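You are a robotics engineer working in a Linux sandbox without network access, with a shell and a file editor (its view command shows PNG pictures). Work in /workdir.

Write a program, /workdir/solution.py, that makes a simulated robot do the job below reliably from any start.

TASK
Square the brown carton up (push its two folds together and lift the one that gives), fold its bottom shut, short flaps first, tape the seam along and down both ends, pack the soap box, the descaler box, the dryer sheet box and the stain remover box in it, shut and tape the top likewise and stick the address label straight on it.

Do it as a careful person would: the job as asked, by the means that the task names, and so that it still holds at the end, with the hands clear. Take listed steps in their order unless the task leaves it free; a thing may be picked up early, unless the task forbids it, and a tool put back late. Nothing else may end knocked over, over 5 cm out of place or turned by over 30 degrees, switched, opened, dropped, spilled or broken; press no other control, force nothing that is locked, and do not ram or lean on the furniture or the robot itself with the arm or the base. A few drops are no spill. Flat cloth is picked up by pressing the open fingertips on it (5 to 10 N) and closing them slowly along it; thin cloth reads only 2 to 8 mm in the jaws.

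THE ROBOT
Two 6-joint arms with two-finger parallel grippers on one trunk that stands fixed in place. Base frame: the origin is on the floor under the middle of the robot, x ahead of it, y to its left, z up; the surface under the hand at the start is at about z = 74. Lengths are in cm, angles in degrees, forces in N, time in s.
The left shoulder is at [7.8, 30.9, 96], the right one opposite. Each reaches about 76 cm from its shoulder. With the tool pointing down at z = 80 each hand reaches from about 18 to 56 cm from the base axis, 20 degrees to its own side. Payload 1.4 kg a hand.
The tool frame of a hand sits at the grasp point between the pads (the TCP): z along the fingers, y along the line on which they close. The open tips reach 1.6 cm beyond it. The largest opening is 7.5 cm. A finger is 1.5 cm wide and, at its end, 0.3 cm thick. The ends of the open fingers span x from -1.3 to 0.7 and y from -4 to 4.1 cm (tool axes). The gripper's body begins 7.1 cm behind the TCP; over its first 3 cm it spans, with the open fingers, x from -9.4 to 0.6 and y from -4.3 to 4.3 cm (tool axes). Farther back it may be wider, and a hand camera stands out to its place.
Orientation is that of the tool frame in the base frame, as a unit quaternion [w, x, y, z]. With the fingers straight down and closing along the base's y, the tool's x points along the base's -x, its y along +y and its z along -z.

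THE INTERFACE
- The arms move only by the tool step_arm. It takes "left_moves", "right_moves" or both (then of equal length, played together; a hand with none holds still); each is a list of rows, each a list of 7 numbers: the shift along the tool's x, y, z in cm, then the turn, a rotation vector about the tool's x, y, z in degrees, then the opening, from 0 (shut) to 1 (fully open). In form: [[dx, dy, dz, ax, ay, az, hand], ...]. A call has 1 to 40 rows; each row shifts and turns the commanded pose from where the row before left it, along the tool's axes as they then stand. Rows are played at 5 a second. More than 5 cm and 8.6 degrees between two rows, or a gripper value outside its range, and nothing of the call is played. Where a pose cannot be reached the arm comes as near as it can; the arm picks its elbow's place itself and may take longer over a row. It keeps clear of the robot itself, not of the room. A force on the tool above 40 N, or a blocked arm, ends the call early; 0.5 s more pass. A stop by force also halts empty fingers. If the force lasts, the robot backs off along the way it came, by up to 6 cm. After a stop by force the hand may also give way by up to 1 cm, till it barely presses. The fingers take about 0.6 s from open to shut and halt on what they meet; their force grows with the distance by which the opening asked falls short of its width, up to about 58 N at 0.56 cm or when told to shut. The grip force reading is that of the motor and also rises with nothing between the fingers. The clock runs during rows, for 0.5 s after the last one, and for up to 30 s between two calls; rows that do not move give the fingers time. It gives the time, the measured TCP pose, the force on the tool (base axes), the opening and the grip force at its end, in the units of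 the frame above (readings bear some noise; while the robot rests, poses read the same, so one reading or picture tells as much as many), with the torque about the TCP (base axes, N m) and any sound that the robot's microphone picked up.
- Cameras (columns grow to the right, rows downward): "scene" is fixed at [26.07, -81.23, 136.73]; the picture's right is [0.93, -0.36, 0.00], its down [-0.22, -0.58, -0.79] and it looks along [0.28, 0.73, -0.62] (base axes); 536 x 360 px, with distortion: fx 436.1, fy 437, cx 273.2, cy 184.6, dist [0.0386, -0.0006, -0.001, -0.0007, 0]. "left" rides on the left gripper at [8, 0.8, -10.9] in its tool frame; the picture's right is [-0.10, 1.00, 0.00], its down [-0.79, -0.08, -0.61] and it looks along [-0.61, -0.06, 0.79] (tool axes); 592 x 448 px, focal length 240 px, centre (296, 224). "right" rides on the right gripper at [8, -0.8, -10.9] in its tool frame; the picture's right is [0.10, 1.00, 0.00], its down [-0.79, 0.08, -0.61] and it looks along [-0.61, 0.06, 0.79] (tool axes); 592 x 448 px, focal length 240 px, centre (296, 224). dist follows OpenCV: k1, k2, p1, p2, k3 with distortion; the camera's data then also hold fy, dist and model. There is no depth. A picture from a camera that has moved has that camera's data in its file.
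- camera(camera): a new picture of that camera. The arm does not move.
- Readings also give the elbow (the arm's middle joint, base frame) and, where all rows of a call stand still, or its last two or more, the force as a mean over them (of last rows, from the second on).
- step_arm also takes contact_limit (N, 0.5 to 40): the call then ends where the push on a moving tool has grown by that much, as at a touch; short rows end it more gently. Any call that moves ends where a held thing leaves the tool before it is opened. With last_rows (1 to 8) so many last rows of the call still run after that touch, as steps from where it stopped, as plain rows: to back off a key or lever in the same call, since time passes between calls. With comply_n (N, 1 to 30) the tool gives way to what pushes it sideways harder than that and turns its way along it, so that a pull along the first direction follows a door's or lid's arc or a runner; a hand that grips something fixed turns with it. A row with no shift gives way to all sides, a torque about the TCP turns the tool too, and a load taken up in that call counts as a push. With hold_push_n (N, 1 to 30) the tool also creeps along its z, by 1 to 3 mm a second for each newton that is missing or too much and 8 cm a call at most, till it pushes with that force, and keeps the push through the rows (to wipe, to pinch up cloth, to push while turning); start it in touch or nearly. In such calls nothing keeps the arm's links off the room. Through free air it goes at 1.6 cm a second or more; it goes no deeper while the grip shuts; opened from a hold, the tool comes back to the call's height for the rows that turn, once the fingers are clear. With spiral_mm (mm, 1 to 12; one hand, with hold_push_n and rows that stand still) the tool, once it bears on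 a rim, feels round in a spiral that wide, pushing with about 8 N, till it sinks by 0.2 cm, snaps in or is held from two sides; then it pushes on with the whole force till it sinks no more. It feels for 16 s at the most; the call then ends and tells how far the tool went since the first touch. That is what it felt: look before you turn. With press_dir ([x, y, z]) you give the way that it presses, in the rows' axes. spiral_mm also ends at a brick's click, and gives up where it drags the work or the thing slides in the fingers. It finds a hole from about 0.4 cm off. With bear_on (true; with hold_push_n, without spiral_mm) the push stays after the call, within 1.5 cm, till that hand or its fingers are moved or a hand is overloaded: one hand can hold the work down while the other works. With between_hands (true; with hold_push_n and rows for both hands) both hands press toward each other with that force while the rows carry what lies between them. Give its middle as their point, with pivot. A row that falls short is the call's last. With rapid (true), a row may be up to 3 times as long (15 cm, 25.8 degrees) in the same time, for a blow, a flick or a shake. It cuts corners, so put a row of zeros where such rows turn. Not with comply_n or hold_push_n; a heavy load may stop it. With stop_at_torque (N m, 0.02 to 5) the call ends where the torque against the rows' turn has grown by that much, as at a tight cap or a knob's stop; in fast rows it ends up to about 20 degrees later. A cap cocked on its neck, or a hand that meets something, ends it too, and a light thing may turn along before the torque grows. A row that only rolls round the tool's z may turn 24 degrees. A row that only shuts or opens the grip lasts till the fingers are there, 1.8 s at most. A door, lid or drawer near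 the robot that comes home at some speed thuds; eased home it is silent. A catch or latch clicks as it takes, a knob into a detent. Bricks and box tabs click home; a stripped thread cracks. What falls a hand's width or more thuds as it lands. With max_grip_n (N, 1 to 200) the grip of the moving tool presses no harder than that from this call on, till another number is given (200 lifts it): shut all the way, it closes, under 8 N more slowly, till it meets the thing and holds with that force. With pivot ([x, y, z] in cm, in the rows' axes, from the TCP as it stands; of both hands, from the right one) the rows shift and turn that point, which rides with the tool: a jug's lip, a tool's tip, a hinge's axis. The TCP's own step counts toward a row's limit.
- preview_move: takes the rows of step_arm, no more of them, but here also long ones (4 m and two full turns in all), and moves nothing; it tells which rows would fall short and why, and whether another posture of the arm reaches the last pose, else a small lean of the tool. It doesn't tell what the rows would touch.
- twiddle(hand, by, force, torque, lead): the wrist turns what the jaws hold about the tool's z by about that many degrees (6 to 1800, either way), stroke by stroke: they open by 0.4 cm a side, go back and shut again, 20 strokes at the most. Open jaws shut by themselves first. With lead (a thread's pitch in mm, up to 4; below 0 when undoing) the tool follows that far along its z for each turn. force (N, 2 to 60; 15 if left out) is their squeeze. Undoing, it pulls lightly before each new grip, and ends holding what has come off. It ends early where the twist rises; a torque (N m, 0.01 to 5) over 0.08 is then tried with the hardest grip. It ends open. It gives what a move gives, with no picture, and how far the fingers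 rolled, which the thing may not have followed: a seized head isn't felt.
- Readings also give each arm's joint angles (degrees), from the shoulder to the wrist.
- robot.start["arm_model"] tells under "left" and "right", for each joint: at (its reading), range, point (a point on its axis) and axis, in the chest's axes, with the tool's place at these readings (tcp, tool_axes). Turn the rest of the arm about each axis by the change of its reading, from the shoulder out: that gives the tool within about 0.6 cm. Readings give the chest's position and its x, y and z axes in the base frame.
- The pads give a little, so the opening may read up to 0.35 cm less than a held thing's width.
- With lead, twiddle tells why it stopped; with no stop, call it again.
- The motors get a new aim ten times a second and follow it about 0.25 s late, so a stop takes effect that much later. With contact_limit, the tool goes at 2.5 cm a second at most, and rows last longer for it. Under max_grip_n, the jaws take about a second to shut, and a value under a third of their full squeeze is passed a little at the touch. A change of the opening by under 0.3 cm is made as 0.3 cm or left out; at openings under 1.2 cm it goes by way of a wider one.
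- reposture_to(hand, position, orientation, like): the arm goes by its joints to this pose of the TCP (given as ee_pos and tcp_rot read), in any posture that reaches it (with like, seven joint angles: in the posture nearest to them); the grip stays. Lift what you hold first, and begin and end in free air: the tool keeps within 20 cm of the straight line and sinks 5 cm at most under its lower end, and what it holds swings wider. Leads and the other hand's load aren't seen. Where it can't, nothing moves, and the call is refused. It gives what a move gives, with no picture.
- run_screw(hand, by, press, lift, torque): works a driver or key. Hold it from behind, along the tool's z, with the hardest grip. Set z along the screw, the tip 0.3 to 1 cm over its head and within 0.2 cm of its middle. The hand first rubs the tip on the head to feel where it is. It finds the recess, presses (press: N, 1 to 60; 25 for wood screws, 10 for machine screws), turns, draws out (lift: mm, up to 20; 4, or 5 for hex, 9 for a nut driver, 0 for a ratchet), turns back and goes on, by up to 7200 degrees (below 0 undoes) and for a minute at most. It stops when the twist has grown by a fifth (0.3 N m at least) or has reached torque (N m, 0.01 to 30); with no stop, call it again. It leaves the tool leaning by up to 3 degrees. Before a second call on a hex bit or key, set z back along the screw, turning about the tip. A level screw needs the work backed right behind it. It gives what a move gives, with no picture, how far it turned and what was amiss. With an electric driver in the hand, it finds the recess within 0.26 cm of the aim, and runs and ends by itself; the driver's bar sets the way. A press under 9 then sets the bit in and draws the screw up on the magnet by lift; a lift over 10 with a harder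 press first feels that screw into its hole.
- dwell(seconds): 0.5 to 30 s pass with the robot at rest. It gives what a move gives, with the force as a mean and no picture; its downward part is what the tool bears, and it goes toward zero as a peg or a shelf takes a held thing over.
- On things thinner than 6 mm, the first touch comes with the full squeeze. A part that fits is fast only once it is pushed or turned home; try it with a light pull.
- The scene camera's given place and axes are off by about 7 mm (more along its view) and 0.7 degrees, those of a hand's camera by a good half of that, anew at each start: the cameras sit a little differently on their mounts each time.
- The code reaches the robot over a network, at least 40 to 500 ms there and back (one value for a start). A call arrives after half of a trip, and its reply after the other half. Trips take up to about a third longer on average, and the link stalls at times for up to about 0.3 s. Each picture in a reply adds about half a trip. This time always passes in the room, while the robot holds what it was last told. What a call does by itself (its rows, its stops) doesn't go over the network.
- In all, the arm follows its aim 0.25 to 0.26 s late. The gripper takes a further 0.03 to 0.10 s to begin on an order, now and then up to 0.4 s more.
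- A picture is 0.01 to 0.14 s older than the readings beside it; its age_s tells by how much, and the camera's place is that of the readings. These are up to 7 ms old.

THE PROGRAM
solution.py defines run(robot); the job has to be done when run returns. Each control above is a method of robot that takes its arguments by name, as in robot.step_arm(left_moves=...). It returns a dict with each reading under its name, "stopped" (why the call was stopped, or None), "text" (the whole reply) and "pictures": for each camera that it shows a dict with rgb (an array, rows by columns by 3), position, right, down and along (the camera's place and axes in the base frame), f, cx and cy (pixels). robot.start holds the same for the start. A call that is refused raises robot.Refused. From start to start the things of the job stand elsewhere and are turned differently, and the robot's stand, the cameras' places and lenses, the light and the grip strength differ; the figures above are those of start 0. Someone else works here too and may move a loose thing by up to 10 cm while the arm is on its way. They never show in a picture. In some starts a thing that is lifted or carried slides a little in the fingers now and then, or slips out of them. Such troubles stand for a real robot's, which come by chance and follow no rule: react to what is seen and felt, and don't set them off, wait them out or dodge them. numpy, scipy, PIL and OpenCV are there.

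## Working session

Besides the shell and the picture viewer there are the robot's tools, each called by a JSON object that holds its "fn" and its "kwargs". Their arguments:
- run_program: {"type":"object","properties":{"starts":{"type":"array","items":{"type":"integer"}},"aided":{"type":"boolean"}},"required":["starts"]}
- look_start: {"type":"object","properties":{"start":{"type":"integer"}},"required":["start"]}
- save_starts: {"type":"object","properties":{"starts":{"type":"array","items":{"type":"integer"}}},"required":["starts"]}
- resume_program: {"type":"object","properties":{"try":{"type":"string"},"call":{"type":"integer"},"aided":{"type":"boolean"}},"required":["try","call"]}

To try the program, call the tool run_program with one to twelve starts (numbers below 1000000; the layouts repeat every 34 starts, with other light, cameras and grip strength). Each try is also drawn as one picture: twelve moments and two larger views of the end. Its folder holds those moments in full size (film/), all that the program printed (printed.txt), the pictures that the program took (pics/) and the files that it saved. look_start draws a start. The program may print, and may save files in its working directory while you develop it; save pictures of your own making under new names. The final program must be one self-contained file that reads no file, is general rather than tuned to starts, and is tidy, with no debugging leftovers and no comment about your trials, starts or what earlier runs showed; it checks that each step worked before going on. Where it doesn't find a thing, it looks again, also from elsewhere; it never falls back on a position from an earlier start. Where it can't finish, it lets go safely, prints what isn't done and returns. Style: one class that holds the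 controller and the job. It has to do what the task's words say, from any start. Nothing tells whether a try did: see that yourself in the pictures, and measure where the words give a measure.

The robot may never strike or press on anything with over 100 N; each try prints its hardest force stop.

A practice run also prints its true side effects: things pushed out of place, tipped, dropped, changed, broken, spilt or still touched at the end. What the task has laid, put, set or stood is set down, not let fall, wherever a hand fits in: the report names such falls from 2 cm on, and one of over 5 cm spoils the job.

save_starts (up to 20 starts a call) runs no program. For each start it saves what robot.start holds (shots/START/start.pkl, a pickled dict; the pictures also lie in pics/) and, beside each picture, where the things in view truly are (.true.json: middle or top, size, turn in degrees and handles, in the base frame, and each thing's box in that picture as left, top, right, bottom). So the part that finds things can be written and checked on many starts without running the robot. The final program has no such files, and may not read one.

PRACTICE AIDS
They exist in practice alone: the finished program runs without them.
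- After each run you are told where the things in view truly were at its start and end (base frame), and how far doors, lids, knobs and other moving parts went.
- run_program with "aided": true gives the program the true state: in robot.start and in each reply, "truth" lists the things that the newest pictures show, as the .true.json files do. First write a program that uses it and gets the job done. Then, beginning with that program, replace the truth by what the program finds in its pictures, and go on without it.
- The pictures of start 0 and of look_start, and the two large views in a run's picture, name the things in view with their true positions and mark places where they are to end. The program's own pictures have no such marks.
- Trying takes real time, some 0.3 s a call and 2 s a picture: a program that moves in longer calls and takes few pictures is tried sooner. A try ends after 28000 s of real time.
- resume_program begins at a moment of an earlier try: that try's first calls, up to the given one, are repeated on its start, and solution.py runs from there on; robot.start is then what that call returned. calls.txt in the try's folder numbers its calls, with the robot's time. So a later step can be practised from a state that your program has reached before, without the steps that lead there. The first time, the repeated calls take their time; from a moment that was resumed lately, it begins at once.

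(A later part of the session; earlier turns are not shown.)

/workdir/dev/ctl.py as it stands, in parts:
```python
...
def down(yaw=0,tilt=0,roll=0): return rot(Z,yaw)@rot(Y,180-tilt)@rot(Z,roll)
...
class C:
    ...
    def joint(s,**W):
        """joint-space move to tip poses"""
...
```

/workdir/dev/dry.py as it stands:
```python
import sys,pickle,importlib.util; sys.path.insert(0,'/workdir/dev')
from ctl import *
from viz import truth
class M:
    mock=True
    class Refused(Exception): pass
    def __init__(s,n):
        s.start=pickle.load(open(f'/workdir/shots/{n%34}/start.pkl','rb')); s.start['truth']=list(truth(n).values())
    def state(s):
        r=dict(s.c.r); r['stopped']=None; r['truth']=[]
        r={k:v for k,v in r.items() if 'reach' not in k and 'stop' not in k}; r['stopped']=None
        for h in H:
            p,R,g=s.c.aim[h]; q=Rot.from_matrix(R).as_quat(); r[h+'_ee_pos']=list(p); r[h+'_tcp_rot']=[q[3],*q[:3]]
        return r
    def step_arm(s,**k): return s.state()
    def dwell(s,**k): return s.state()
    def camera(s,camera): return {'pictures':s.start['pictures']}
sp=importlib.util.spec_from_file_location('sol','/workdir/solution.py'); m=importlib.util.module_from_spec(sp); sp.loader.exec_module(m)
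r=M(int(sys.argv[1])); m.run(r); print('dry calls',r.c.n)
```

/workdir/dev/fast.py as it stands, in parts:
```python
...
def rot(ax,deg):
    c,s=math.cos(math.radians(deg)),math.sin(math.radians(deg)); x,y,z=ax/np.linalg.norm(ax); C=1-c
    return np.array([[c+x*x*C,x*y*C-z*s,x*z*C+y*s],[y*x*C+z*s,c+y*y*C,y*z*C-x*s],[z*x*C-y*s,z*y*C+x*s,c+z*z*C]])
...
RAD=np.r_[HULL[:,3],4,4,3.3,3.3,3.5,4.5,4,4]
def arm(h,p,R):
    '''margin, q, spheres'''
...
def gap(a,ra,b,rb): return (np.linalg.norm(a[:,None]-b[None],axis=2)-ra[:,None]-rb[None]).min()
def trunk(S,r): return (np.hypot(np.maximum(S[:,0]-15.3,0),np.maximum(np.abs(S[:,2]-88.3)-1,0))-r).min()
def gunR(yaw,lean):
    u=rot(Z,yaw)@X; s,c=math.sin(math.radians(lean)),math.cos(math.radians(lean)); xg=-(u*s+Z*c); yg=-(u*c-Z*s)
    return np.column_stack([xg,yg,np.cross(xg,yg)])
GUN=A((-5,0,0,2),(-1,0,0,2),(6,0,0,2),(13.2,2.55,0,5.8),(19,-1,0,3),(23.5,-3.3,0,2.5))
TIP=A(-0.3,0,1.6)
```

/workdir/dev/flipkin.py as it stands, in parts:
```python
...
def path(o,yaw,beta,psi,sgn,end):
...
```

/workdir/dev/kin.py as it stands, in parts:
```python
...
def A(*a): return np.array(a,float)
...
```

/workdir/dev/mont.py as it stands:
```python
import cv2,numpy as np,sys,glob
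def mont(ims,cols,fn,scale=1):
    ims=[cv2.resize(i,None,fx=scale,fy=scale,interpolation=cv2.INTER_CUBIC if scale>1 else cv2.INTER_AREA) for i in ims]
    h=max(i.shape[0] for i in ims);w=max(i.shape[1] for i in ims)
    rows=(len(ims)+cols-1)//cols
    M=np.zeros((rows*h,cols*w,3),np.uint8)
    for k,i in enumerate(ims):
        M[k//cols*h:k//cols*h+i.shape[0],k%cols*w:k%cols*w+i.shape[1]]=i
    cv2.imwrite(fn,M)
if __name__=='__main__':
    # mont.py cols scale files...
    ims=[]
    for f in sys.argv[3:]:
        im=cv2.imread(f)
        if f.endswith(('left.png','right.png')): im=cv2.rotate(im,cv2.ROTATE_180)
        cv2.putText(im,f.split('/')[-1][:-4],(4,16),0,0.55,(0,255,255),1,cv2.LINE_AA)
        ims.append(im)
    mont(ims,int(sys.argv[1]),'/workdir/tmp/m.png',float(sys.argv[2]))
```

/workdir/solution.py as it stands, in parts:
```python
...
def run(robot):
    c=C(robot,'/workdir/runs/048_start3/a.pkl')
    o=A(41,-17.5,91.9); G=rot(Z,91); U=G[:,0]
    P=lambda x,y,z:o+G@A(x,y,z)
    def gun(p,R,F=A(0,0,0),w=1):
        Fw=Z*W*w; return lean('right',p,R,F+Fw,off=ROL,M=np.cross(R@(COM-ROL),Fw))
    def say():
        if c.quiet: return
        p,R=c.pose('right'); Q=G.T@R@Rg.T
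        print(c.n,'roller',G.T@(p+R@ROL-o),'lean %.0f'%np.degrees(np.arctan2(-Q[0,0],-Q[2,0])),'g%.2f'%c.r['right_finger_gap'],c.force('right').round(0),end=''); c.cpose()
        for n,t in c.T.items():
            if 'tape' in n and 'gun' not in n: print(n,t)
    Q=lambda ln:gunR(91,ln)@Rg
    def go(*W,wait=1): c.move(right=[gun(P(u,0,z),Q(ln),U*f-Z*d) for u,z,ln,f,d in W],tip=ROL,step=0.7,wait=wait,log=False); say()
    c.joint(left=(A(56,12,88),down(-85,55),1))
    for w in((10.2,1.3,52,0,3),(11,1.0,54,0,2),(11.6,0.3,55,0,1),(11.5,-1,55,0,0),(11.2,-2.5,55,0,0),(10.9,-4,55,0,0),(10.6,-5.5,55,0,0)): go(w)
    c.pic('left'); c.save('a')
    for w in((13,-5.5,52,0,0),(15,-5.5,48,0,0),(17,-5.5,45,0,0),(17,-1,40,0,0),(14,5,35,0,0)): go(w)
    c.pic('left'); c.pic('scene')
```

```bash
cd /workdir; cat dev/exp_tape1.py; echo ------; cat dev/exp_tape2.py; echo ------; cat dev/exp_tape3.py; echo -----; cat dev/tapekin.py; echo ----; cat dev/fast.py
```

```text
import sys; sys.path.insert(0,'/workdir/dev')
from ctl import *
from tapekin import gunR
GT=A(5.5,0,-2.0); Rg=down(0,20,180); ROL=Rg.T@(A(23.5,-3.3,0)-GT)+TIP; COM=Rg.T@(A(12,1,0)-GT)+TIP; W=4.5
def run(robot):
    c=C(robot,'/workdir/runs/045_start3/c.pkl')
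    o=A(41,-16.9,91.9); G=rot(Z,91); U=G[:,0]
    P=lambda x,y,z:o+G@A(x,y,z)
    t=c.T['red tape gun']; F=rot(Z,t['yaw']); og=A(*t['handles'][0]); c.world={'carton':(P(0,0,-6),G,A(11,8,12))}
    c.move(left=(P(18,-6,8),None),right=(P(-12,12,12),None))
    c.joint(right=(P(-24,8,10),F@down(10,40),1),left=(P(16,0,9),G@down(180,55),1))
    c.joint(right=(og+F@A(-3,0,12),F@down(0,35),1)); c.pic('right'); c.gun()
    t=c.T['red tape gun']; F=rot(Z,t['yaw']); og=A(*t['handles'][0]); Rn=down(0,35)
    c.move(right=[(og+F@A(-1,0,4),F@Rn,1),(og+F@A(4,0,-2.0),F@Rn,1)],step=1.5); c.move(right=(None,None,0),wait=3)
    mid=og+F@A(9.4,1.75,0)
    def at(d): Q=F@rot(Z,d); return mid-Q@A(9.4,1.75,0),Q
    c.move(right=[lean('right',at(d)[0]+at(d)[1]@A(4,0,-1.8),at(d)[1]@Rn,Z*3,M=at(d)[1]@A(0,-20,0)) for d in(0,10,20,31)],turn=4,wait=1)
    og,F=at(31); c.move(right=(og+F@A(4,0,-2),F@Rn),wait=1); c.move(right=(None,None,1),wait=2)
    c.move(right=(og+F@A(0,0,8),F@Rn,1)); c.pic('right'); c.gun()
    if not c.quiet: t=c.T['red tape gun']; F=rot(Z,t['yaw']); og=A(*t['handles'][0])
    c.joint(right=(og+F@A(3,0,7),F@Rg,0.8))
    c.move(right=(og+F@GT,F@Rg,0.8),step=1.5,wait=1); c.move(right=(None,None,0),wait=3); c.save('a')
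    def gun(p,R,F=A(0,0,0),w=1):
        Fw=Z*W*w; return lean('right',p,R,F+Fw,off=ROL,M=np.cross(R@(COM-ROL),Fw))
    def say():
        if c.quiet: return
        p,R=c.pose('right'); Q=G.T@R@Rg.T
        print('   roller',G.T@(p+R@ROL-o),'lean %.0f'%np.degrees(np.arctan2(-Q[0,0],-Q[2,0])),'axis',Q[:,2]*57,c.force('right').round(0),end=''); c.cpose()
        for n,t in c.T.items():
            if 'tape' in n and 'gun' not in n: print(n,t)
    Q=lambda ln:gunR(91,ln)@Rg
    r0=og+F@A(23.5,-3.3,0)
    c.move(right=[gun(r0+Z*2,F@Rg),gun(r0+Z*14,F@Rg)],tip=ROL,step=2)
    c.move(right=[gun(A(47,-40,88),slerp(F@Rg,Q(10),0.5)),gun(P(-19,0,-4),Q(10))],tip=ROL,step=2,turn=5,wait=2); say(); c.pic('scene')
    RL=G@down(180,55)
    c.move(left=[(P(6,0,6),RL,1),(P(6,0,3),RL,1),(*lean('left',P(6,0,0.3),RL,-Z*14),0.45)],step=1,wait=2); c.cpose(); c.pic('left'); c.save('b')
    def go(*W,wait=1): c.move(right=[gun(P(u,0,z),Q(ln),U*f-Z*d) for u,z,ln,f,d in W],tip=ROL,step=0.7,wait=wait,log=False); say()
    go((-12.3,-4,10,0,0),(-12.1,-4,10,3,0),wait=3); c.pic('scene')
    go((-12.1,-2,20,3,0)); go((-12.1,0,25,2,0)); go((-12.1,2.2,30,0,0)); c.pic('scene'); c.pic('left'); go((-9.5,2.2,30,0,0)); go((-9.5,1.3,30,0,4))
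    go((-5,1.3,30,1,6)); c.pic('scene'); c.pic('left'); c.save('c')
------
import sys; sys.path.insert(0,'/workdir/dev')
from ctl import *
from tapekin import gunR
GT=A(5.5,0,-2.0); Rg=down(0,20,180); ROL=Rg.T@(A(23.5,-3.3,0)-GT)+TIP; COM=Rg.T@(A(12,1,0)-GT)+TIP; W=4.5
def run(robot):
    c=C(robot,'/workdir/runs/047_start3/c.pkl')
    o=A(41,-17.5,91.9); G=rot(Z,91); U=G[:,0]
    P=lambda x,y,z:o+G@A(x,y,z)
    def gun(p,R,F=A(0,0,0),w=1):
        Fw=Z*W*w; return lean('right',p,R,F+Fw,off=ROL,M=np.cross(R@(COM-ROL),Fw))
    def say():
        if c.quiet: return
        p,R=c.pose('right'); Q=G.T@R@Rg.T
        print(c.n,'roller',G.T@(p+R@ROL-o),'lean %.0f'%np.degrees(np.arctan2(-Q[0,0],-Q[2,0])),'g%.2f'%c.r['right_finger_gap'],c.force('right').round(0),end=''); c.cpose()
        for n,t in c.T.items():
            if 'tape' in n and 'gun' not in n: print(n,t)
    Q=lambda ln:gunR(91,ln)@Rg
    RL=G@down(180,55)
    c.move(left=[(P(6,0,1.5),RL),(P(10,0,4),RL),(P(22,-2,6),RL)],step=2); say()
    c.joint(left=(A(50,22,90),down(-35,50),1)); c.pic('left')
    def go(*W,wait=1): c.move(right=[gun(P(u,0,z),Q(ln),U*f-Z*d) for u,z,ln,f,d in W],tip=ROL,step=0.7,wait=wait,log=False); say()
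    go((2,1.3,42,1,6)); go((9,1.3,50,1,6)); c.pic('scene'); c.save('a')
    go((11,1.3,50,1,4)); go((12.1,0.5,50,0,2)); go((12.1,-2,50,0,1)); go((12.1,-5,50,0,1)); c.pic('scene'); c.pic('left'); c.save('b')
    for ln in (40,30,20,10): go((12.1,-6,ln,0,1))
    c.pic('scene'); c.pic('left'); c.save('c')
------
import sys; sys.path.insert(0,'/workdir/dev')
from ctl import *
from tapekin import gunR
GT=A(5.5,0,-2.0); Rg=down(0,20,180); ROL=Rg.T@(A(23.5,-3.3,0)-GT)+TIP; COM=Rg.T@(A(12,1,0)-GT)+TIP; W=4.5
def run(robot):
    c=C(robot,'/workdir/runs/048_start3/c.pkl')
    o=A(41,-17.5,91.9); G=rot(Z,91); U=G[:,0]
    P=lambda x,y,z:o+G@A(x,y,z)
    def gun(p,R,F=A(0,0,0),w=1):
        Fw=Z*W*w; return lean('right',p,R,F+Fw,off=ROL,M=np.cross(R@(COM-ROL),Fw))
    def say():
        if c.quiet: return
        p,R=c.pose('right'); Q=G.T@R@Rg.T
        print(c.n,'roller',G.T@(p+R@ROL-o),'lean %.0f'%np.degrees(np.arctan2(-Q[0,0],-Q[2,0])),'g%.2f'%c.r['right_finger_gap'],c.force('right').round(0),end=''); c.cpose()
        for n,t in c.T.items():
            if 'tape' in n and 'gun' not in n: print(n,t)
    Q=lambda ln:gunR(91,ln)@Rg
    def go(*W,wait=1): c.move(right=[gun(P(u,0,z),Q(ln),U*f-Z*d) for u,z,ln,f,d in W],tip=ROL,step=0.7,wait=wait,log=False); say()
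    go((13.5,-6,10,0,0)); go((18,-4,15,0,0))
    c.move(right=[gun(P(18,0,5),Q(25)),gun(P(-22,0,5),Q(15))],tip=ROL)
    og=A(41.2,-48.3,76.9); F=rot(Z,40); r0=og+F@A(23.5,-3.3,0)
    c.move(right=[gun(A(49,-42,92),slerp(F@Rg,Q(10),0.5)),gun(r0+Z*14,F@Rg),gun(r0+Z*2,F@Rg)],tip=ROL,step=2.5,turn=6)
    c.move(right=[gun(r0+Z*0.5,F@Rg),gun(r0,F@Rg,w=0)],tip=ROL,step=0.5,wait=2); c.gun(); c.move(right=(None,None,0.8),wait=2)
    c.move(right=(og+F@A(3,0,9),F@Rg)); c.pic('right'); c.gun()
    c.joint(left=(A(46,3,86),down(-100,50),1)); c.pic('left'); c.pic('scene')
    c.joint(left=(A(34,-4,88),down(-50,40),1)); c.pic('left'); c.cpose(); c.save('a'); print([ (n,t) for n,t in c.T.items() if 'flap' not in n and 'wall' not in n and 'box' not in n])
-----
import sys; sys.path.insert(0,'/workdir/dev')
from ctl import *
from viz import truth
import itertools
def grasp(t,rev):
    # tool axes in gun frame; t: tool z tilted toward the head
    R=down(0,t)
    return R@rot(Z,180) if rev else R
def gunR(yaw,lean):
    # travel direction at yaw (deg, base), handle leaning forward
    u=rot(Z,yaw)@X; xg=-(u*np.sin(np.radians(lean))+Z*np.cos(np.radians(lean)))
    yg=-(u*np.cos(np.radians(lean))-Z*np.sin(np.radians(lean)))
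    return np.column_stack([xg,yg,np.cross(xg,yg)])
if __name__=='__main__':
  G=[truth(s).get('red tape gun') for s in range(34)]; G=[g for g in G if g]
  print(len(G),np.array([g['handles'][0][:2]+[g['yaw']] for g in G]).T.round(0))
  for rev in (0,1):
    for t in (-20,0,20,35,50,65):
        Rg=grasp(t,rev); ms=[]
        for g in G:
            F=rot(Z,g['yaw']); p=A(*g['handles'][0])+F@A(3,0,-0.5)
            ms.append(ik('right',p,F@Rg)[1])
        res=[]
        for yaw in range(0,360,15):
          for x in (34,40,46):
            for y in (-24,-16,-8,0):
                m=99
                for top in (84.5,91.9):
                    for a,dz,lean in ((-12,-4,42),(-11,1.3,42),(11,1.3,42),(12,-6,42),(12,-6,20)):
                        Q=gunR(yaw,lean); r=A(x,y,top+dz)+rot(Z,yaw)@X*a
                        p=r-Q@A(20.5,-3.3,0.5); R=Q@Rg
                        m=min(m,ik('right',p,R)[1])
                        if m<0: break
                    if m<0: break
                if m>0: res.append((round(m),yaw,x,y))
        res.sort(reverse=True)
        print('rev',rev,'t',t,'pick',np.percentile(ms,[0,20,50]).round(0),len(res),res[:7])
----
import numpy as np, math
from kin import A,SIDE,X,Y,Z
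def rot(ax,deg):
    c,s=math.cos(math.radians(deg)),math.sin(math.radians(deg)); x,y,z=ax/np.linalg.norm(ax); C=1-c
    return np.array([[c+x*x*C,x*y*C-z*s,x*z*C+y*s],[y*x*C+z*s,c+y*y*C,y*z*C-x*s],[z*x*C-y*s,z*y*C+x*s,c+z*z*C]])
def down(yaw=0,tilt=0,roll=0): return rot(Z,yaw)@rot(Y,180-tilt)@rot(Z,roll)
LO=A(-148,-88,25,-88,-88,-118); HI=A(148,118,175,88,88,118)
L1=26.4; L2=math.hypot(24.5,6)
HULL=A((-0.3,0,1,1),(-2.3,0,-3.5,2.5),(-2,2.5,-8.5,2.3),(-2,-2.5,-8.5,2.3),(-7,2.5,-8.5,2.3),(-7,-2.5,-8.5,2.3),(-4.4,0,-12,3.5),(8,0,-11.5,2.7),(2.5,0,-12.5,2),(-4.4,0,-16.6,4))
RAD=np.r_[HULL[:,3],4,4,3.3,3.3,3.5,4.5,4,4]
def arm(h,p,R):
    '''margin, q, spheres'''
    b=A(6,30*SIDE[h],96); w=p-R@A(4.4,0,16.62)-b
    q0=math.atan2(w[1],w[0]); c,s=math.cos(q0),math.sin(q0)
    M=np.array([[c,s,0],[-s,c,0],[0,0,1]])@R
    a=math.atan2(M[0,2],M[2,2])
    if a<-math.pi/2: a+=2*math.pi
    q4=-math.asin(max(-1,min(1,M[1,2]))); q5=math.atan2(M[1,0],M[1,1])
    r=math.hypot(w[0],w[1])-2-7.4*math.sin(a); z=w[2]-7.4*math.cos(a); d=math.hypot(r,z)
    e=math.acos(max(-1,min(1,(d*d-L1*L1-L2*L2)/(2*L1*L2))))
    q1=math.atan2(r,z)-math.atan2(L2*math.sin(e),L1+L2*math.cos(e)); q2=e+math.atan2(6,24.5)
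    q=np.degrees([q0,q1,q2,a-q1-q2,q4,q5]); m=min((q-LO).min(),(HI-q).min())-5*max(0,d-L1-L2)
    el=A(L1*math.sin(q1),L1*math.cos(q1)); j4=A(r,z); fa=A(math.sin(q1+q2),math.cos(q1+q2))
    pts=np.array([j4+3.7*A(math.sin(a),math.cos(a)),j4,j4-7*fa,j4-14*fa,j4-21*fa,el,el*0.7,el*0.4])
    S=np.column_stack([(pts[:,0]+2)*c,(pts[:,0]+2)*s,pts[:,1]])+b
    return m,q,np.vstack([p+HULL[:,:3]@R.T,S])
def gap(a,ra,b,rb): return (np.linalg.norm(a[:,None]-b[None],axis=2)-ra[:,None]-rb[None]).min()
def trunk(S,r): return (np.hypot(np.maximum(S[:,0]-15.3,0),np.maximum(np.abs(S[:,2]-88.3)-1,0))-r).min()
def gunR(yaw,lean):
    u=rot(Z,yaw)@X; s,c=math.sin(math.radians(lean)),math.cos(math.radians(lean)); xg=-(u*s+Z*c); yg=-(u*c-Z*s)
    return np.column_stack([xg,yg,np.cross(xg,yg)])
GUN=A((-5,0,0,2),(-1,0,0,2),(6,0,0,2),(13.2,2.55,0,5.8),(19,-1,0,3),(23.5,-3.3,0,2.5))
TIP=A(-0.3,0,1.6)
```

```bash
cd /workdir; sed -i 's/    c.joint(left=(A(56,12,88),down(-85,55),1))\n//' solution.py; python - <<'E'
s=open('solution.py').read()
s=s.replace("    c.joint(left=(A(56,12,88),down(-85,55),1))\n","    c.joint(left=(A(50,26,88),down(-60,55),1))\n")
open('solution.py','w').write(s)
E
python dev/dry.py 3 2>&1 | tail; cat dev/exp_flaps.py; cat runs/044_start3/solution.py; cat runs/038_start3/solution.py; cat runs/012_start3/solution.py
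```

```text
   {'heard': 'rip, rip'}
   {'heard': 'rip, rip'}
   {'heard': 'rip, rip'}
   {'heard': 'rip, rip'}
   {'heard': 'rip, rip'}
   {'heard': 'rip, rip'}
   {'heard': 'rip, rip'}
   {'heard': 'rip, rip'}
   {'heard': 'rip, rip'}
dry calls 162
import sys; sys.path.insert(0,'/workdir/dev')
from ctl import *
O=np.zeros(3)
def run(robot):
    c=C(robot,'/workdir/runs/044_start3/a.pkl')
    G=rot(Z,89); o=A(40.2,-16.2,91.3)
    P=lambda x,y,z:o+G@A(x,y,z); U,V=G[:,0],G[:,1]
    def pinch(b,x=6.5): Q=G@rot(X,-b); return P(0,-7.5,0.35)+Q@A(x,-0.15,4.0),Q@down(180,69)
    if not c.fold('right',P(-10.65,0,0),U,lambda a:(G@down(np.interp(a,(40,80),(-30,-8)),np.interp(a,(25,70),(50,36))),0,np.interp(a,(40,90),(-3,0.6))),112,lambda a:pinch(0)+(0,O)): return
    def roll(b,M): return (*lean('left',*pinch(b),-Z*4,M=-U*M),0)
    c.move(left=roll(15,30),step=1,turn=4,wait=1); c.cpose()
    RP=G@down(-8,36)
    def press(x,z,F=0): return (*lean('right',P(x,0.6,z),RP,A(0,0,-F)),0)
    c.move(right=[press(-5.5,3.5),press(5.0,3.5),press(5.0,-0.5,6)],step=2,wait=1); c.cpose()
    c.move(left=roll(47,45),step=1,turn=4,wait=1); c.cpose()
    c.move(right=[press(5.0,3),(P(0,2,9),G@down(-30,40))],step=2); c.cpose()
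    RN=lambda a:G@down(-75,np.interp(a,(30,80),(50,35)))
    c.move(left=roll(64,42),right=[(P(-2,10,10),RN(0)),(P(-3,9,6.5),RN(0))],turn=4); c.cpose(); c.save('b')
    def held(a): b=np.interp(a,(35,65),(64,42)); return pinch(b)+(0,-U*30*(b-35)/31)
    if not c.fold('right',P(-3,7.5,0.35),-V,lambda a:(RN(a),0,0),88,held,f=4,ease=20): return
    c.move(right=[(P(-3,2,2),RN(90)),(P(-3,5,6),RN(90)),(P(-3,8,9),RN(90))],left=pinch(36)); c.cpose()
    c.move(left=(None,None,0.4),wait=2); c.move(left=pinch(36,14)+(0.4,)); c.cpose(); c.pic('scene'); c.save('c')
import sys; sys.path.insert(0,'/workdir/dev')
from ctl import *
O=np.zeros(3)
def run(robot):
    c=C(robot,'/workdir/runs/038_start3/a.pkl')
    p1,R1=c.aim['right'][0]+c.aim['right'][1]@TIP,c.aim['right'][1]
    o1,Rc,sh=c.cpose()
    G=rot(Z,np.degrees(np.arctan2(Rc[1,0],Rc[0,0]))); s=np.radians(sh)
    o=A(o1[0],o1[1],91.3)+G@A(7.5*np.sin(s),7.5-7.5*np.cos(s),0)   # centre once square, far wall fixed
    P=lambda x,y,z:o+G@A(x,y,z); U,V=G[:,0],G[:,1]
    c.move(right=(None,None,0.3),wait=2); p1=p1-U*5.0; R1=G@down(0,30); c.move(right=(p1,R1)); c.move(right=(None,None,0),wait=3)
    def toolL(a): return G@down(200,np.interp(a,(25,70),(52,33))),0,np.interp(a,(58,90),(5.5,3.2))
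    RL=toolL(0)[0]
    c.joint(left=(P(18,-4,7),RL,0)); c.move(left=lean('left',P(11.8,-5.5,5.9),RL,-U),step=1.2,wait=1); c.cpose()
    if not c.fold('left',P(10.65,0,0),-U,toolL,125,lambda a:(p1,R1,0,O)): return
    c.move(left=[(P(7,1,3),RL),(P(15,0,7),RL)],right=(p1,R1)); c.cpose()
    def pinch(b,x=6.5): Q=G@rot(X,-b); return P(0,-7.5,0.35)+Q@A(x,-0.15,4.0),Q@down(180,69)
    c.move(left=[pinch(0,15)+(0.6,),pinch(0)+(0.6,)],wait=1); c.move(left=(None,None,0),right=(None,None,0.5),wait=3); c.cpose()
    RR=G@down(-35,50)
    c.move(right=[(p1+Z*2-U*1,G@down(-15,30)),(p1+Z*5-U*3,G@down(-35,35)),(P(-14,-4,8.5),RR,0),(P(-11.8,-3,5.9),RR)]); c.cpose(); c.save('a')
    if not c.fold('right',P(-10.65,0,0),U,lambda a:(G@down(-35,np.interp(a,(25,70),(50,33))),0,np.interp(a,(40,90),(-3,2))),103,lambda a:pinch(0)+(0,O)): return
    def roll(b,M): return (*lean('left',*pinch(b),-Z*4,M=-U*M),0)
    c.move(left=roll(15,30),step=1,turn=4,wait=1); c.cpose()
    RP=G@down(-60,40)
    def press(x,z,F=0): return (*lean('right',P(x,2.5,z),RP,A(0,0,-F)),0)
    c.move(right=[press(-5.5,4),press(5.3,4),press(5.3,-0.5,4)],step=2); c.cpose()
    c.move(left=roll(47,45),step=1,turn=4,wait=1); c.cpose()
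    c.move(right=[press(5.3,4),press(3,10)],left=roll(66,42),step=2,turn=4); c.cpose(); c.save('b')
    RN=lambda a:G@down(-75,np.interp(a,(30,80),(50,35)))
    c.move(right=[(P(0,10,10),RN(0)),(P(-3,10,6.5),RN(0))])
    def held(a): b=np.interp(a,(35,65),(66,42)); return pinch(b)+(0,-U*30*(b-35)/31)
    if not c.fold('right',P(-3,7.5,0.35),-V,lambda a:(RN(a),0,0),88,held,f=6): return
    c.move(right=[(P(-3,2,2),RN(90)),(P(-3,5,6),RN(90)),(P(-3,8,9),RN(90))],left=pinch(36)); c.cpose()
    c.move(left=(None,None,0.4),wait=2); c.move(left=pinch(36,14)+(0.4,)); c.cpose(); c.pic('scene'); c.save('c')
import sys; sys.path.insert(0,'/workdir/dev')
from ctl import *
O=np.zeros(3)
def run(robot):
    c=C(robot,'/workdir/runs/021_start3/a.pkl')
    o,Rc,sh=c.cpose()
    p,R0=c.tip('right'),c.aim['right'][1]; F=rot(Z,-2.5)
    R1=rot(Y,43)@F.T@R0; p1=A(40+7.5,-16,74+24.8-3.7)
    c.move(right=[(p+A(-3,-2,2),F@rot(Y,8)@F.T@R0),(p1+A(-2,0,3.5),rot(Y,30)@F.T@R0),(p1+A(0,0,1.5),R1)],step=1.5,turn=4,wait=1)
    c.move(right=(p1,R1),step=1,wait=1); o1,Rc,sh=c.cpose(); c.save('a')
    if c.quiet: o1,Rc,sh=A(40.6,-13.4,0),rot(Z,89),-20
    G=rot(Z,np.degrees(np.arctan2(Rc[1,0],Rc[0,0]))); s=np.radians(sh)
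    o=A(o1[0],o1[1],91.3)+G@A(7.5*np.sin(s),7.5-7.5*np.cos(s),0)   # centre once square, far wall fixed
    P=lambda x,y,z:o+G@A(x,y,z)
    print('R at',G.T@(p1-o))
    RL=G@down(180,45); b={h:O for h in H}
    def fold(a,M,v=-1.5,g=1,r=5.8,off=0.5,du=0):
        a=np.radians(a); p=P(du+10.65-r*np.sin(a)+off*np.cos(a),v,r*np.cos(a)+off*np.sin(a)); n=G@A(-np.cos(a),0,-np.sin(a))*M/r
        return p,RL,g,n
    def both(*W):
        c.servo({'left':list(W),'right':[(p1,R1,0,-w[3]*A(1,1,0)-Z*2,np.cross(w[0]-p1,-w[3]*A(1,1,0))) for w in W]},b,0.5,step=1,wait=1,log=False); c.cpose()
        if not c.quiet: print('    eL',G.T@(c.tip('left')-W[-1][0]),'eR',G.T@(c.tip('right')-p1),'b',G.T@b['left'],G.T@b['right'])
    c.joint(left=(P(17,-1.5,8),RL,1))
    both(fold(0,0,du=5)); both(fold(0,5,du=1.5)); both(fold(5,12)); both(fold(12,25)); both(fold(22,32)); both(fold(35,32))
    both(fold(50,32,-1,0.5)); both(fold(70,32,0,0),fold(90,32,0,0)); both(fold(110,35,0,0),fold(130,38,0,0))
    c.move(left=[(P(7,0,3),RL),(P(15,0,7),RL)],right=(p1,R1)); c.cpose(); c.pic('scene'); c.save('b')
import sys; sys.path.insert(0,'/workdir/dev')
from ctl import *
def run(robot):
    c=C(robot,'/workdir/runs/011_start3/c.pkl')
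    t=c.T['brown carton']; F=rot(Z,t['yaw']+90); o=A(*t['centre'][:2],74)
    P=lambda x,y,z:o+F@A(x,y,z)
    RL=F@rot(X,-40)@down(0,10); RR=F@rot(X,30)@down()
    pl=P(0,10.6,0.6)
    arc=lambda a,r=15.1:P(0,-10.5-r*np.cos(np.radians(a)),0.1+r*np.sin(np.radians(a)))
    c.move(left=[(P(0,13,4),RL),(P(0,13,0.6),RL),(pl,RL)],right=[(arc(29,19),RR),(arc(29,17),RR),(arc(29,14.5),RR)])
    c.move(right=[(arc(a,14.0),RR) for a in range(30,121,10)],step=1,wait=2); c.carton()
    c.pic('scene'); c.save('d')
    c.move(right=[(arc(a,14.5),RR) for a in range(120,50,-10)],step=1,wait=2); c.carton()
    c.move(right=[(arc(a,14.0),RR) for a in range(60,121,10)],step=1,wait=2); c.carton()
    c.move(left=[(P(0,18,6),RL),(P(0,26,20),RL)]); c.carton()
    for b in (135,150,165):
        c.move(right=[(arc(a,14.0),RR) for a in range(120,b+1,5)],step=1,wait=2); c.carton()
        c.pic('scene')
        c.move(right=[(arc(a,14.5),RR) for a in range(b,60,-10)],step=1,wait=2); c.carton()
        c.save('e%d'%b)
        c.move(right=[(arc(a,14.3),RR) for a in range(70,121,10)],step=1,wait=2); c.carton()
```

{"fn": "resume_program", "kwargs": {"try": "048_start3", "call": 146, "aided": true}}

```text
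start 3: the program ran to its end; ended at 304 s after 16 calls; force stops 0; side effects: parcel gun is still touched; picture: runs/052_start3/film.png
truly, at the start (base frame, cm): brown carton middle [42.4, -1.5, 74.2], turned -90.0 degrees; soap box middle [29.6, 16.2, 75.6], turned 169.0 degrees; brown carton inside top [37.9, -1.5, 81.8], turned -90.0 degrees; descaler box middle [44.7, 35.2, 76.1], turned 68.0 degrees; dryer sheet box middle [46.5, 22.9, 75.8], turned 116.0 degrees; stain remover box middle [57.9, 13.4, 75.8], turned -13.0 degrees; address label middle [56.9, 25.5, 81.5], turned -90.0 degrees; brown carton back bottom flap middle [33.5, -16.5, 75.1], turned to 0.0 degrees (shut 90.0, open 0.0); brown carton front bottom flap middle [33.5, -1.5, 74.2], turned to 0.0 degrees (shut 90.0, open 0.0); brown carton left bottom flap middle [33.9, 1.5, 74.8], turned to 0.0 degrees (shut 90.0, open 0.0); brown carton right bottom flap middle [33.9, -19.5, 74.4], turned to -0.0 degrees (shut 90.0, open 0.0); brown carton back wall middle [42.4, -16.5, 75.1], turned to 178.0 degrees (shut 90.0, open 0.0); brown carton left wall middle [42.4, 1.5, 74.8], turned to 2.0 degrees (shut 90.0, open 0.0); brown carton right wall middle [42.4, -19.5, 74.4], turned to 2.0 degrees (shut 90.0, open 0.0); brown carton back top flap middle [51.3, -16.5, 75.1], turned to 0.0 degrees (shut 90.0, open 0.0); brown carton front top flap middle [51.3, -1.5, 74.2], turned to 0.0 degrees (shut 90.0, open 0.0)
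truly, at the end (base frame, cm): brown carton middle [33.1, -18.7, 86.6], turned -89.0 degrees; soap box middle [29.4, 17.0, 75.6], turned 176.0 degrees; brown carton inside top [40.7, -18.6, 91.1], turned -89.0 degrees; descaler box middle [44.7, 35.2, 76.1], turned 68.0 degrees; dryer sheet box middle [46.5, 22.9, 75.8], turned 116.0 degrees; stain remover box middle [58.2, 14.2, 75.8], turned -23.0 degrees; address label middle [56.9, 25.5, 81.5], turned -90.0 degrees; red tape gun middle [40.9, 0.8, 110.4], turned -86.0 degrees; label feeder middle [59.5, 25.5, 77.7], turned -90.0 degrees; brown carton left wall middle [40.6, -7.9, 86.6], turned to 90.2 degrees (shut 90.0, open 0.0); brown carton back bottom flap middle [44.6, -18.4, 91.9], turned to 87.5 degrees (shut 90.0, open 0.0); brown carton front bottom flap middle [36.9, -18.6, 91.7], turned to 90.2 degrees (shut 90.0, open 0.0); scrap tray middle [49.4, 57.0, 75.2], turned -90.0 degrees; pump housing middle [37.5, 56.0, 77.2], turned -90.0 degrees; brown carton back wall middle [48.4, -18.4, 86.6], turned to 89.8 degrees (shut 90.0, open 0.0); brown carton left top flap middle [40.6, -7.9, 78.2], turned to 1.3 degrees (shut 90.0, open 0.0)
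truly, parts that move: brown carton back bottom flap turns from 90 (shut) to 0 (open) degrees: 0 at the start, 0 to 87.5 on the way, 87.5 at the end; brown carton front bottom flap turns from 90 (shut) to 0 (open) degrees: 0 at the start, 0 to 90.3 on the way, 90.2 at the end; brown carton left bottom flap turns from 90 (shut) to 0 (open) degrees: 0 at the start, 0 to 90 on the way, 89.9 at the end; brown carton right bottom flap turns from 90 (shut) to 0 (open) degrees: -0 at the start, -0 to 90 on the way, 89.9 at the end; brown carton back wall turns from 90 (shut) to 0 (open) degrees: 178 at the start, 89.8 to 178 on the way, 89.8 at the end; brown carton left wall turns from 90 (shut) to 0 (open) degrees: 2 at the start, 2 to 90.2 on the way, 90.2 at the end; brown carton right wall turns from 90 (shut) to 0 (open) degrees: 2 at the start, 2 to 2 on the way, 2 at the end; brown carton back top flap turns from 90 (shut) to 0 (open) degrees: 0 at the start, 0 to 0 on the way, 0 at the end
#147 L tip[50.2 26.3 88. ] e[ 0.2  0.3 -0. ] 0d F[-2. -2.  0.] g7.48
148 roller [ 9.7 -0.2  1.7] lean 53 g2.18 [-0. -1. -0.]  C[ 40.7 -17.4  86.6] y91 uz0 w-90 sh0 bB:88 fB:90 lB:90
149 roller [10.4 -0.1  1.7] lean 55 g2.18 [ 0. -1. -2.]  C[ 40.7 -17.4  86.6] y91 uz0 w-90 sh0 bB:88 fB:90 lB:90
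150 roller [11.7 -0.3  0.7] lean 54 g2.18 [-1.  1. -4.]  C[ 40.7 -17.4  86.6] y91 uz0 w-90 sh1 bB:88 fB:90 lB:90
151 roller [11.7 -0.1 -0.8] lean 54 g2.18 [ 0. -1. -4.]  C[ 40.7 -17.8  86.6] y91 uz0 w-90 sh1 bB:88 fB:90 lB:90
152 roller [11.5 -0.2 -2.8] lean 55 g2.18 [-0.  2. -4.]  C[ 40.7 -17.9  86.6] y91 uz0 w-90 sh1 bB:88 fB:90 lB:90
153 roller [11.2 -0.1 -4.3] lean 55 g2.18 [ 1.  2. -4.]  C[ 40.7 -18.2  86.6] y91 uz0 w-90 sh0 bB:88 fB:90 lB:90
154 roller [10.9 -0.1 -5.7] lean 55 g2.18 [-1.  3. -4.]  C[ 40.7 -18.5  86.6] y91 uz0 w-90 sh1 bB:88 fB:90 lB:90
CKPT a call 155
156 roller [12.7 -0.2 -5.2] lean 52 g2.18 [ 0. -1. -4.]  C[ 40.7 -18.5  86.6] y91 uz0 w-90 sh0 bB:88 fB:90 rB:90
157 roller [14.8 -0.3 -5.2] lean 48 g2.18 [ 0. -2. -4.]  C[ 40.7 -18.5  86.6] y91 uz0 w-90 sh0 bB:88 fB:90
   {'heard': 'snap'}
158 roller [16.9 -0.4 -5.1] lean 45 g2.18 [-1. -2. -5.]  C[ 40.7 -18.5  86.6] y91 uz0 w-90 sh0 bB:88 fB:90
159 roller [17.1 -0.2 -1.4] lean 41 g2.18 [-0.  1. -4.]  C[ 40.7 -18.5  86.6] y91 uz0 w-90 sh0 bB:88 fB:90
160 roller [14.3 -0.2  4.7] lean 35 g2.18 [ 1.  5. -2.]  C[ 40.7 -18.5  86.6] y91 uz0 w-90 sh0 bB:88 fB:90
```

```bash
cd /workdir; ls runs/052_start3/pics runs/052_start3/film; python dev/mont.py 2 1.4 runs/052_start3/pics/*.png
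```

```text
runs/052_start3/film:
00_284s.png
01_284s.png
02_284s.png
03_284s.png
04_284s.png
05_299s.png
06_299s.png
07_304s.png
08_304s.png
09_304s.png
10_304s.png
11_304s.png

runs/052_start3/pics:
189_scene.json
189_scene.png
198_left.json
198_left.png
205_left.json
205_left.png
206_scene.json
206_scene.png
```

View /workdir/tmp/m.png

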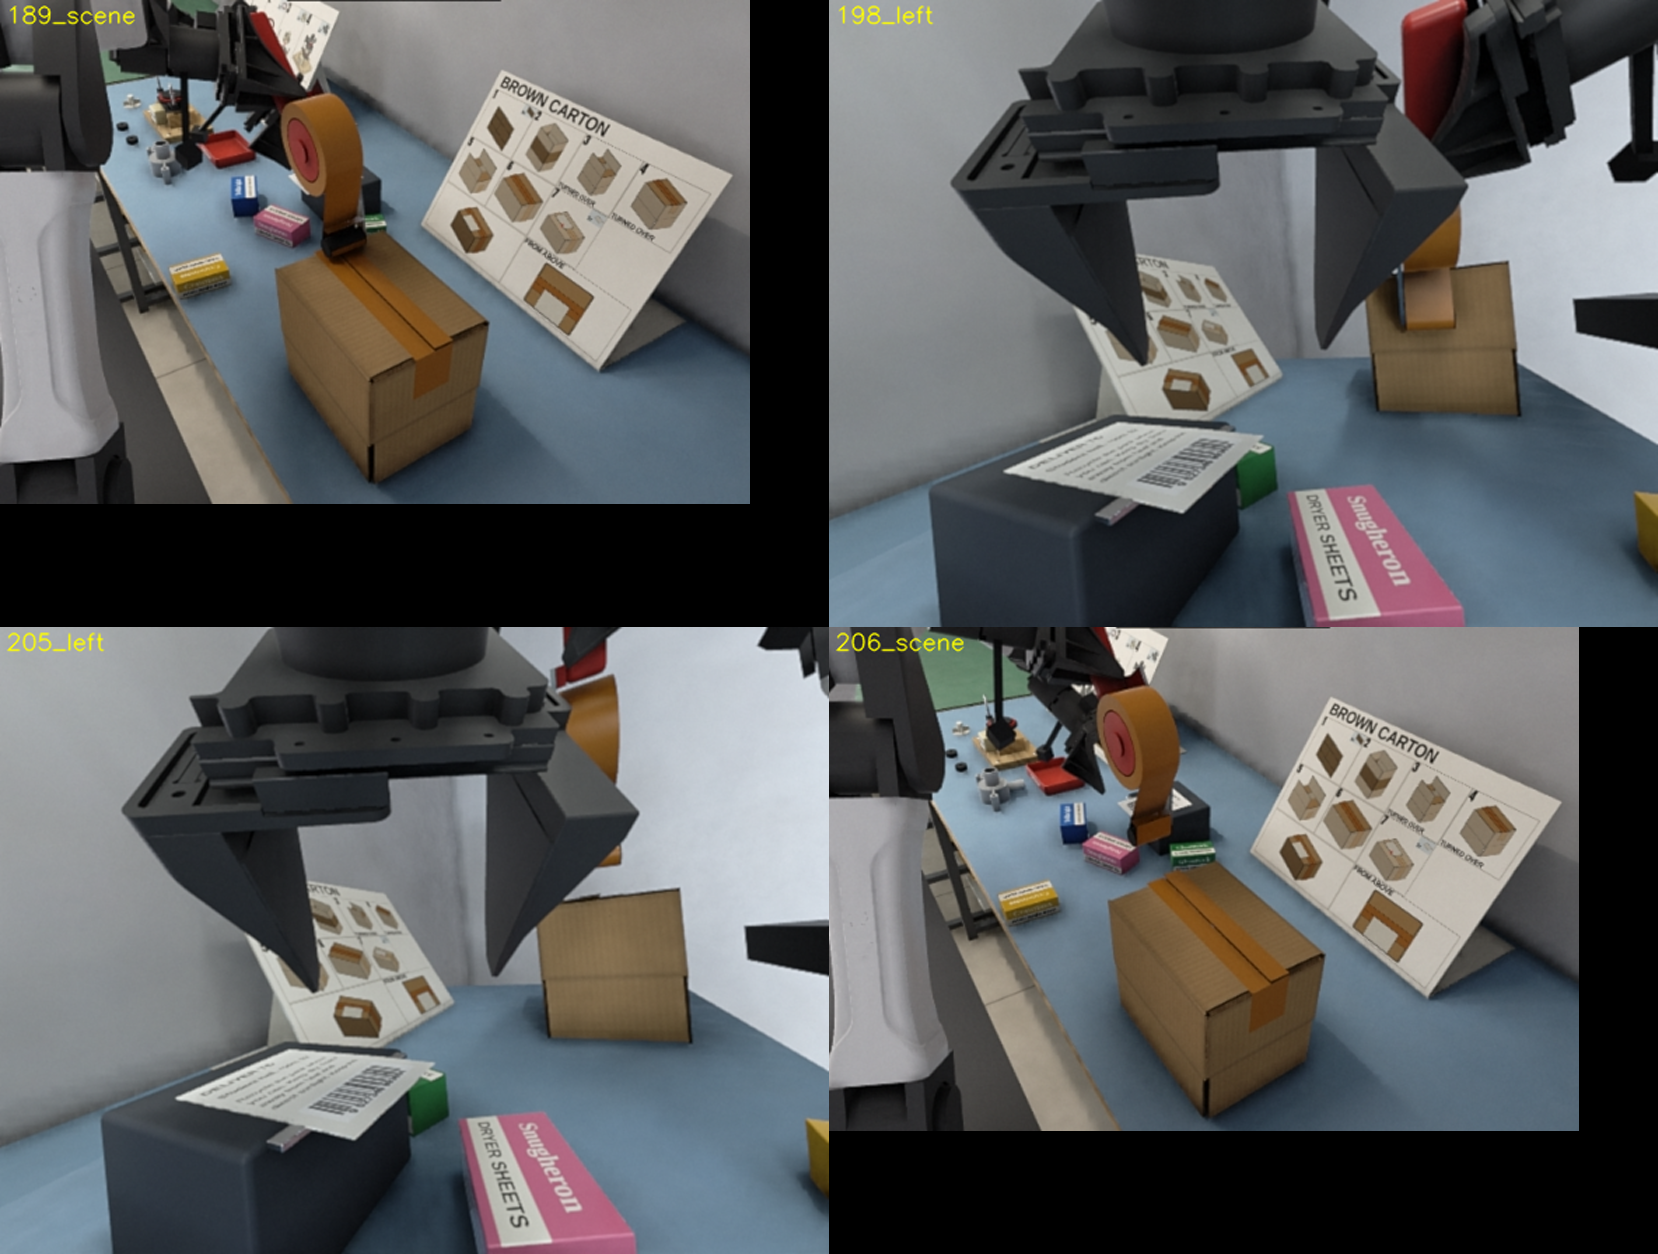

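```bash
cd /workdir
cat > tmp/s1.py <<'E'
import sys; sys.path.insert(0,'/workdir/dev')
from fast import *
import itertools
GT=A(5.5,0,-2.0)
def rarm(o,yaw,u,dz,ln,t=20):
    Rg=down(0,t,180); Q=gunR(yaw,ln); G=rot(Z,yaw); r=o+G@A(u,0,dz)
    og=r-Q@A(23.5,-3.3,0); R=Q@Rg; p=og+Q@GT-R@TIP
    m,q,S=arm('right',p,R)
    return m,S,og+GUN[:,:3]@Q.T,q
for yaw in (90,105,120,135,150,165,180):
  for (x,y) in ((41,-17),(45,-17),(45,-10),(41,-24),(48,-20)):
    out=[]
    for top in (91.9,84.5):
        o=A(x,y,top); G=rot(Z,yaw)
        best=None
        for t in (10,20,30):
            ms=min(rarm(o,yaw,*w,t)[0] for w in((-12.1,-4,10),(-12.1,2,25),(-4,1.3,30)))
            W=[rarm(o,yaw,*w,t) for w in((9,1.3,48),(12,0,50),(12,-5,50))]
            m=min(ms,min(w[0] for w in W),min(trunk(w[1],RAD) for w in W)*3)
            if best is None or m>best[0]: best=(m,t,W)
        m,t,W=best
        bl=(-9,)
        if m>-5:
          for u in (8,2,-5):
            for ly in range(-150,-19,15):
              for lt in (30,45,60,72):
                for lr in (-45,0,45):
                    R=down(ly,lt,lr); p=o+G@A(u,-6,0)-R@TIP; ml,q,S=arm('left',p,R)
                    if ml<4: continue
                    if (S[1:10,2]-RAD[1:10]).min()<max(top-3,83): continue
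                    g=min(min(gap(S,RAD,w[1],RAD),gap(S,RAD,w[2],GUN[:,3])+1) for w in W)
                    if g>bl[0]: bl=(round(g,1),u,ly,lt,lr,round(ml))
        out.append((round(m),t,bl))
    print(yaw,x,y,out)
E
time python tmp/s1.py
```

```text
90 41 -17 [(17, 10, (np.float64(-2.5), 8, -90, 60, -45, 39)), (16, 10, (np.float64(-1.7), 2, -30, 45, 0, 45))]
90 45 -17 [(21, 10, (np.float64(-3.2), 8, -75, 45, -45, 22)), (21, 10, (np.float64(-1.7), 2, -30, 45, 0, 32))]
90 45 -10 [(17, 10, (np.float64(-3.2), -5, -30, 60, 45, 51)), (17, 10, (np.float64(-1.0), -5, -60, 45, 45, 42))]
90 41 -24 [(21, 10, (np.float64(-3.0), 8, -90, 60, -45, 28)), (18, 30, (np.float64(-2.8), 8, -90, 60, -45, 37))]
90 48 -20 [(25, 10, (np.float64(-3.9), 8, -60, 45, -45, 12)), (25, 10, (np.float64(-3.7), 8, -75, 60, -45, 38))]
105 41 -17 [(25, 10, (np.float64(0.1), 8, -105, 60, -45, 26)), (17, 10, (np.float64(1.3), 8, -105, 60, -45, 31))]
105 45 -17 [(30, 10, (np.float64(-1.9), 8, -90, 60, -45, 38)), (24, 20, (np.float64(0.5), 8, -90, 60, -45, 38))]
105 45 -10 [(27, 10, (np.float64(-1.4), 8, -90, 60, -45, 33)), (23, 10, (np.float64(0.2), 2, -90, 45, 0, 35))]
105 41 -24 [(27, 10, (np.float64(-0.2), 8, -90, 60, -45, 43)), (17, 10, (np.float64(1.1), 8, -105, 60, -45, 19))]
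105 48 -20 [(36, 10, (np.float64(-1.9), 8, -90, 60, -45, 14)), (29, 20, (np.float64(-1.4), 8, -90, 60, -45, 26))]
120 41 -17 [(24, 30, (np.float64(3.5), 8, -105, 60, -45, 31)), (8, 10, (np.float64(4.0), 8, -105, 60, -45, 31))]
120 45 -17 [(29, 10, (np.float64(2.6), 8, -105, 60, -45, 17)), (16, 20, (np.float64(3.1), 8, -105, 60, -45, 29))]
120 45 -10 [(29, 10, (np.float64(2.3), 8, -90, 60, -45, 34)), (16, 20, (np.float64(2.3), 8, -90, 60, -45, 34))]
120 41 -24 [(26, 30, (np.float64(4.0), 8, -105, 60, -45, 26)), (8, 10, (np.float64(4.0), 8, -105, 60, -45, 34))]
120 48 -20 [(36, 10, (np.float64(2.3), 8, -90, 60, -45, 33)), (24, 20, (np.float64(2.3), 8, -90, 60, -45, 39))]
135 41 -17 [(26, 30, (np.float64(7.0), -5, -90, 60, -45, 16)), (4, 30, (np.float64(7.0), -5, -90, 60, -45, 27))]
135 45 -17 [(28, 30, (np.float64(5.3), 2, -90, 60, -45, 37)), (12, 10, (np.float64(5.3), 2, -90, 60, -45, 40))]
135 45 -10 [(28, 30, (np.float64(4.6), 2, -105, 60, -45, 5)), (12, 10, (np.float64(5.3), 2, -90, 60, -45, 36))]
135 41 -24 [(26, 30, (np.float64(5.3), 2, -90, 60, -45, 36)), (4, 30, (np.float64(6.9), 2, -105, 60, -45, 9))]
135 48 -20 [(31, 30, (np.float64(5.3), 2, -90, 60, -45, 6)), (18, 20, (np.float64(5.3), 2, -90, 60, -45, 20))]
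150 41 -17 [(26, 30, (np.float64(10.9), -5, -90, 60, -45, 26)), (4, 30, (np.float64(10.9), -5, -90, 60, -45, 35))]
150 45 -17 [(26, 30, (np.float64(7.0), -5, -75, 60, -45, 32)), (6, 30, (np.float64(10.9), -5, -90, 60, -45, 7))]
150 45 -10 [(27, 30, (np.float64(10.9), -5, -90, 60, -45, 19)), (8, 10, (np.float64(10.9), -5, -90, 60, -45, 30))]
150 41 -24 [(20, 30, (np.float64(7.0), -5, -75, 60, -45, 28)), (4, 30, (np.float64(8.5), -5, -105, 60, 45, 11))]
150 48 -20 [(23, 30, (np.float64(6.9), 2, -90, 60, -45, 22)), (9, 30, (np.float64(7.0), -5, -75, 60, -45, 10))]
165 41 -17 [(18, 30, (np.float64(12.8), -5, -90, 60, -45, 36)), (1, 30, (np.float64(12.8), -5, -90, 60, -45, 41))]
165 45 -17 [(17, 30, (np.float64(12.8), -5, -90, 60, -45, 10)), (0, 30, (np.float64(12.8), -5, -90, 60, -45, 23))]
165 45 -10 [(22, 30, (np.float64(12.8), -5, -90, 60, -45, 29)), (8, 30, (np.float64(12.8), -5, -90, 60, -45, 36))]
165 41 -24 [(3, 30, (np.float64(12.8), -5, -90, 60, -45, 10)), (-15, 30, (-9,))]
165 48 -20 [(9, 20, (np.float64(10.9), -5, -75, 60, -45, 15)), (-1, 30, (np.float64(10.9), -5, -75, 60, -45, 25))]
180 41 -17 [(-3, 30, (np.float64(13.1), -5, -105, 60, -45, 6)), (-5, 20, (np.float64(13.1), -5, -105, 60, -45, 22))]
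180 45 -17 [(-23, 20, (-9,)), (3, 20, (np.float64(13.0), -5, -105, 60, 45, 12))]
180 45 -10 [(6, 10, (np.float64(13.0), -5, -90, 60, -45, 35)), (-1, 30, (np.float64(13.0), -5, -90, 60, -45, 35))]
180 41 -24 [(-49, 20, (-9,)), (-33, 20, (-9,))]
180 48 -20 [(-43, 30, (-9,)), (-24, 30, (-9,))]
real	0m3.450s
user	0m3.253s
sys	0m0.151s
```

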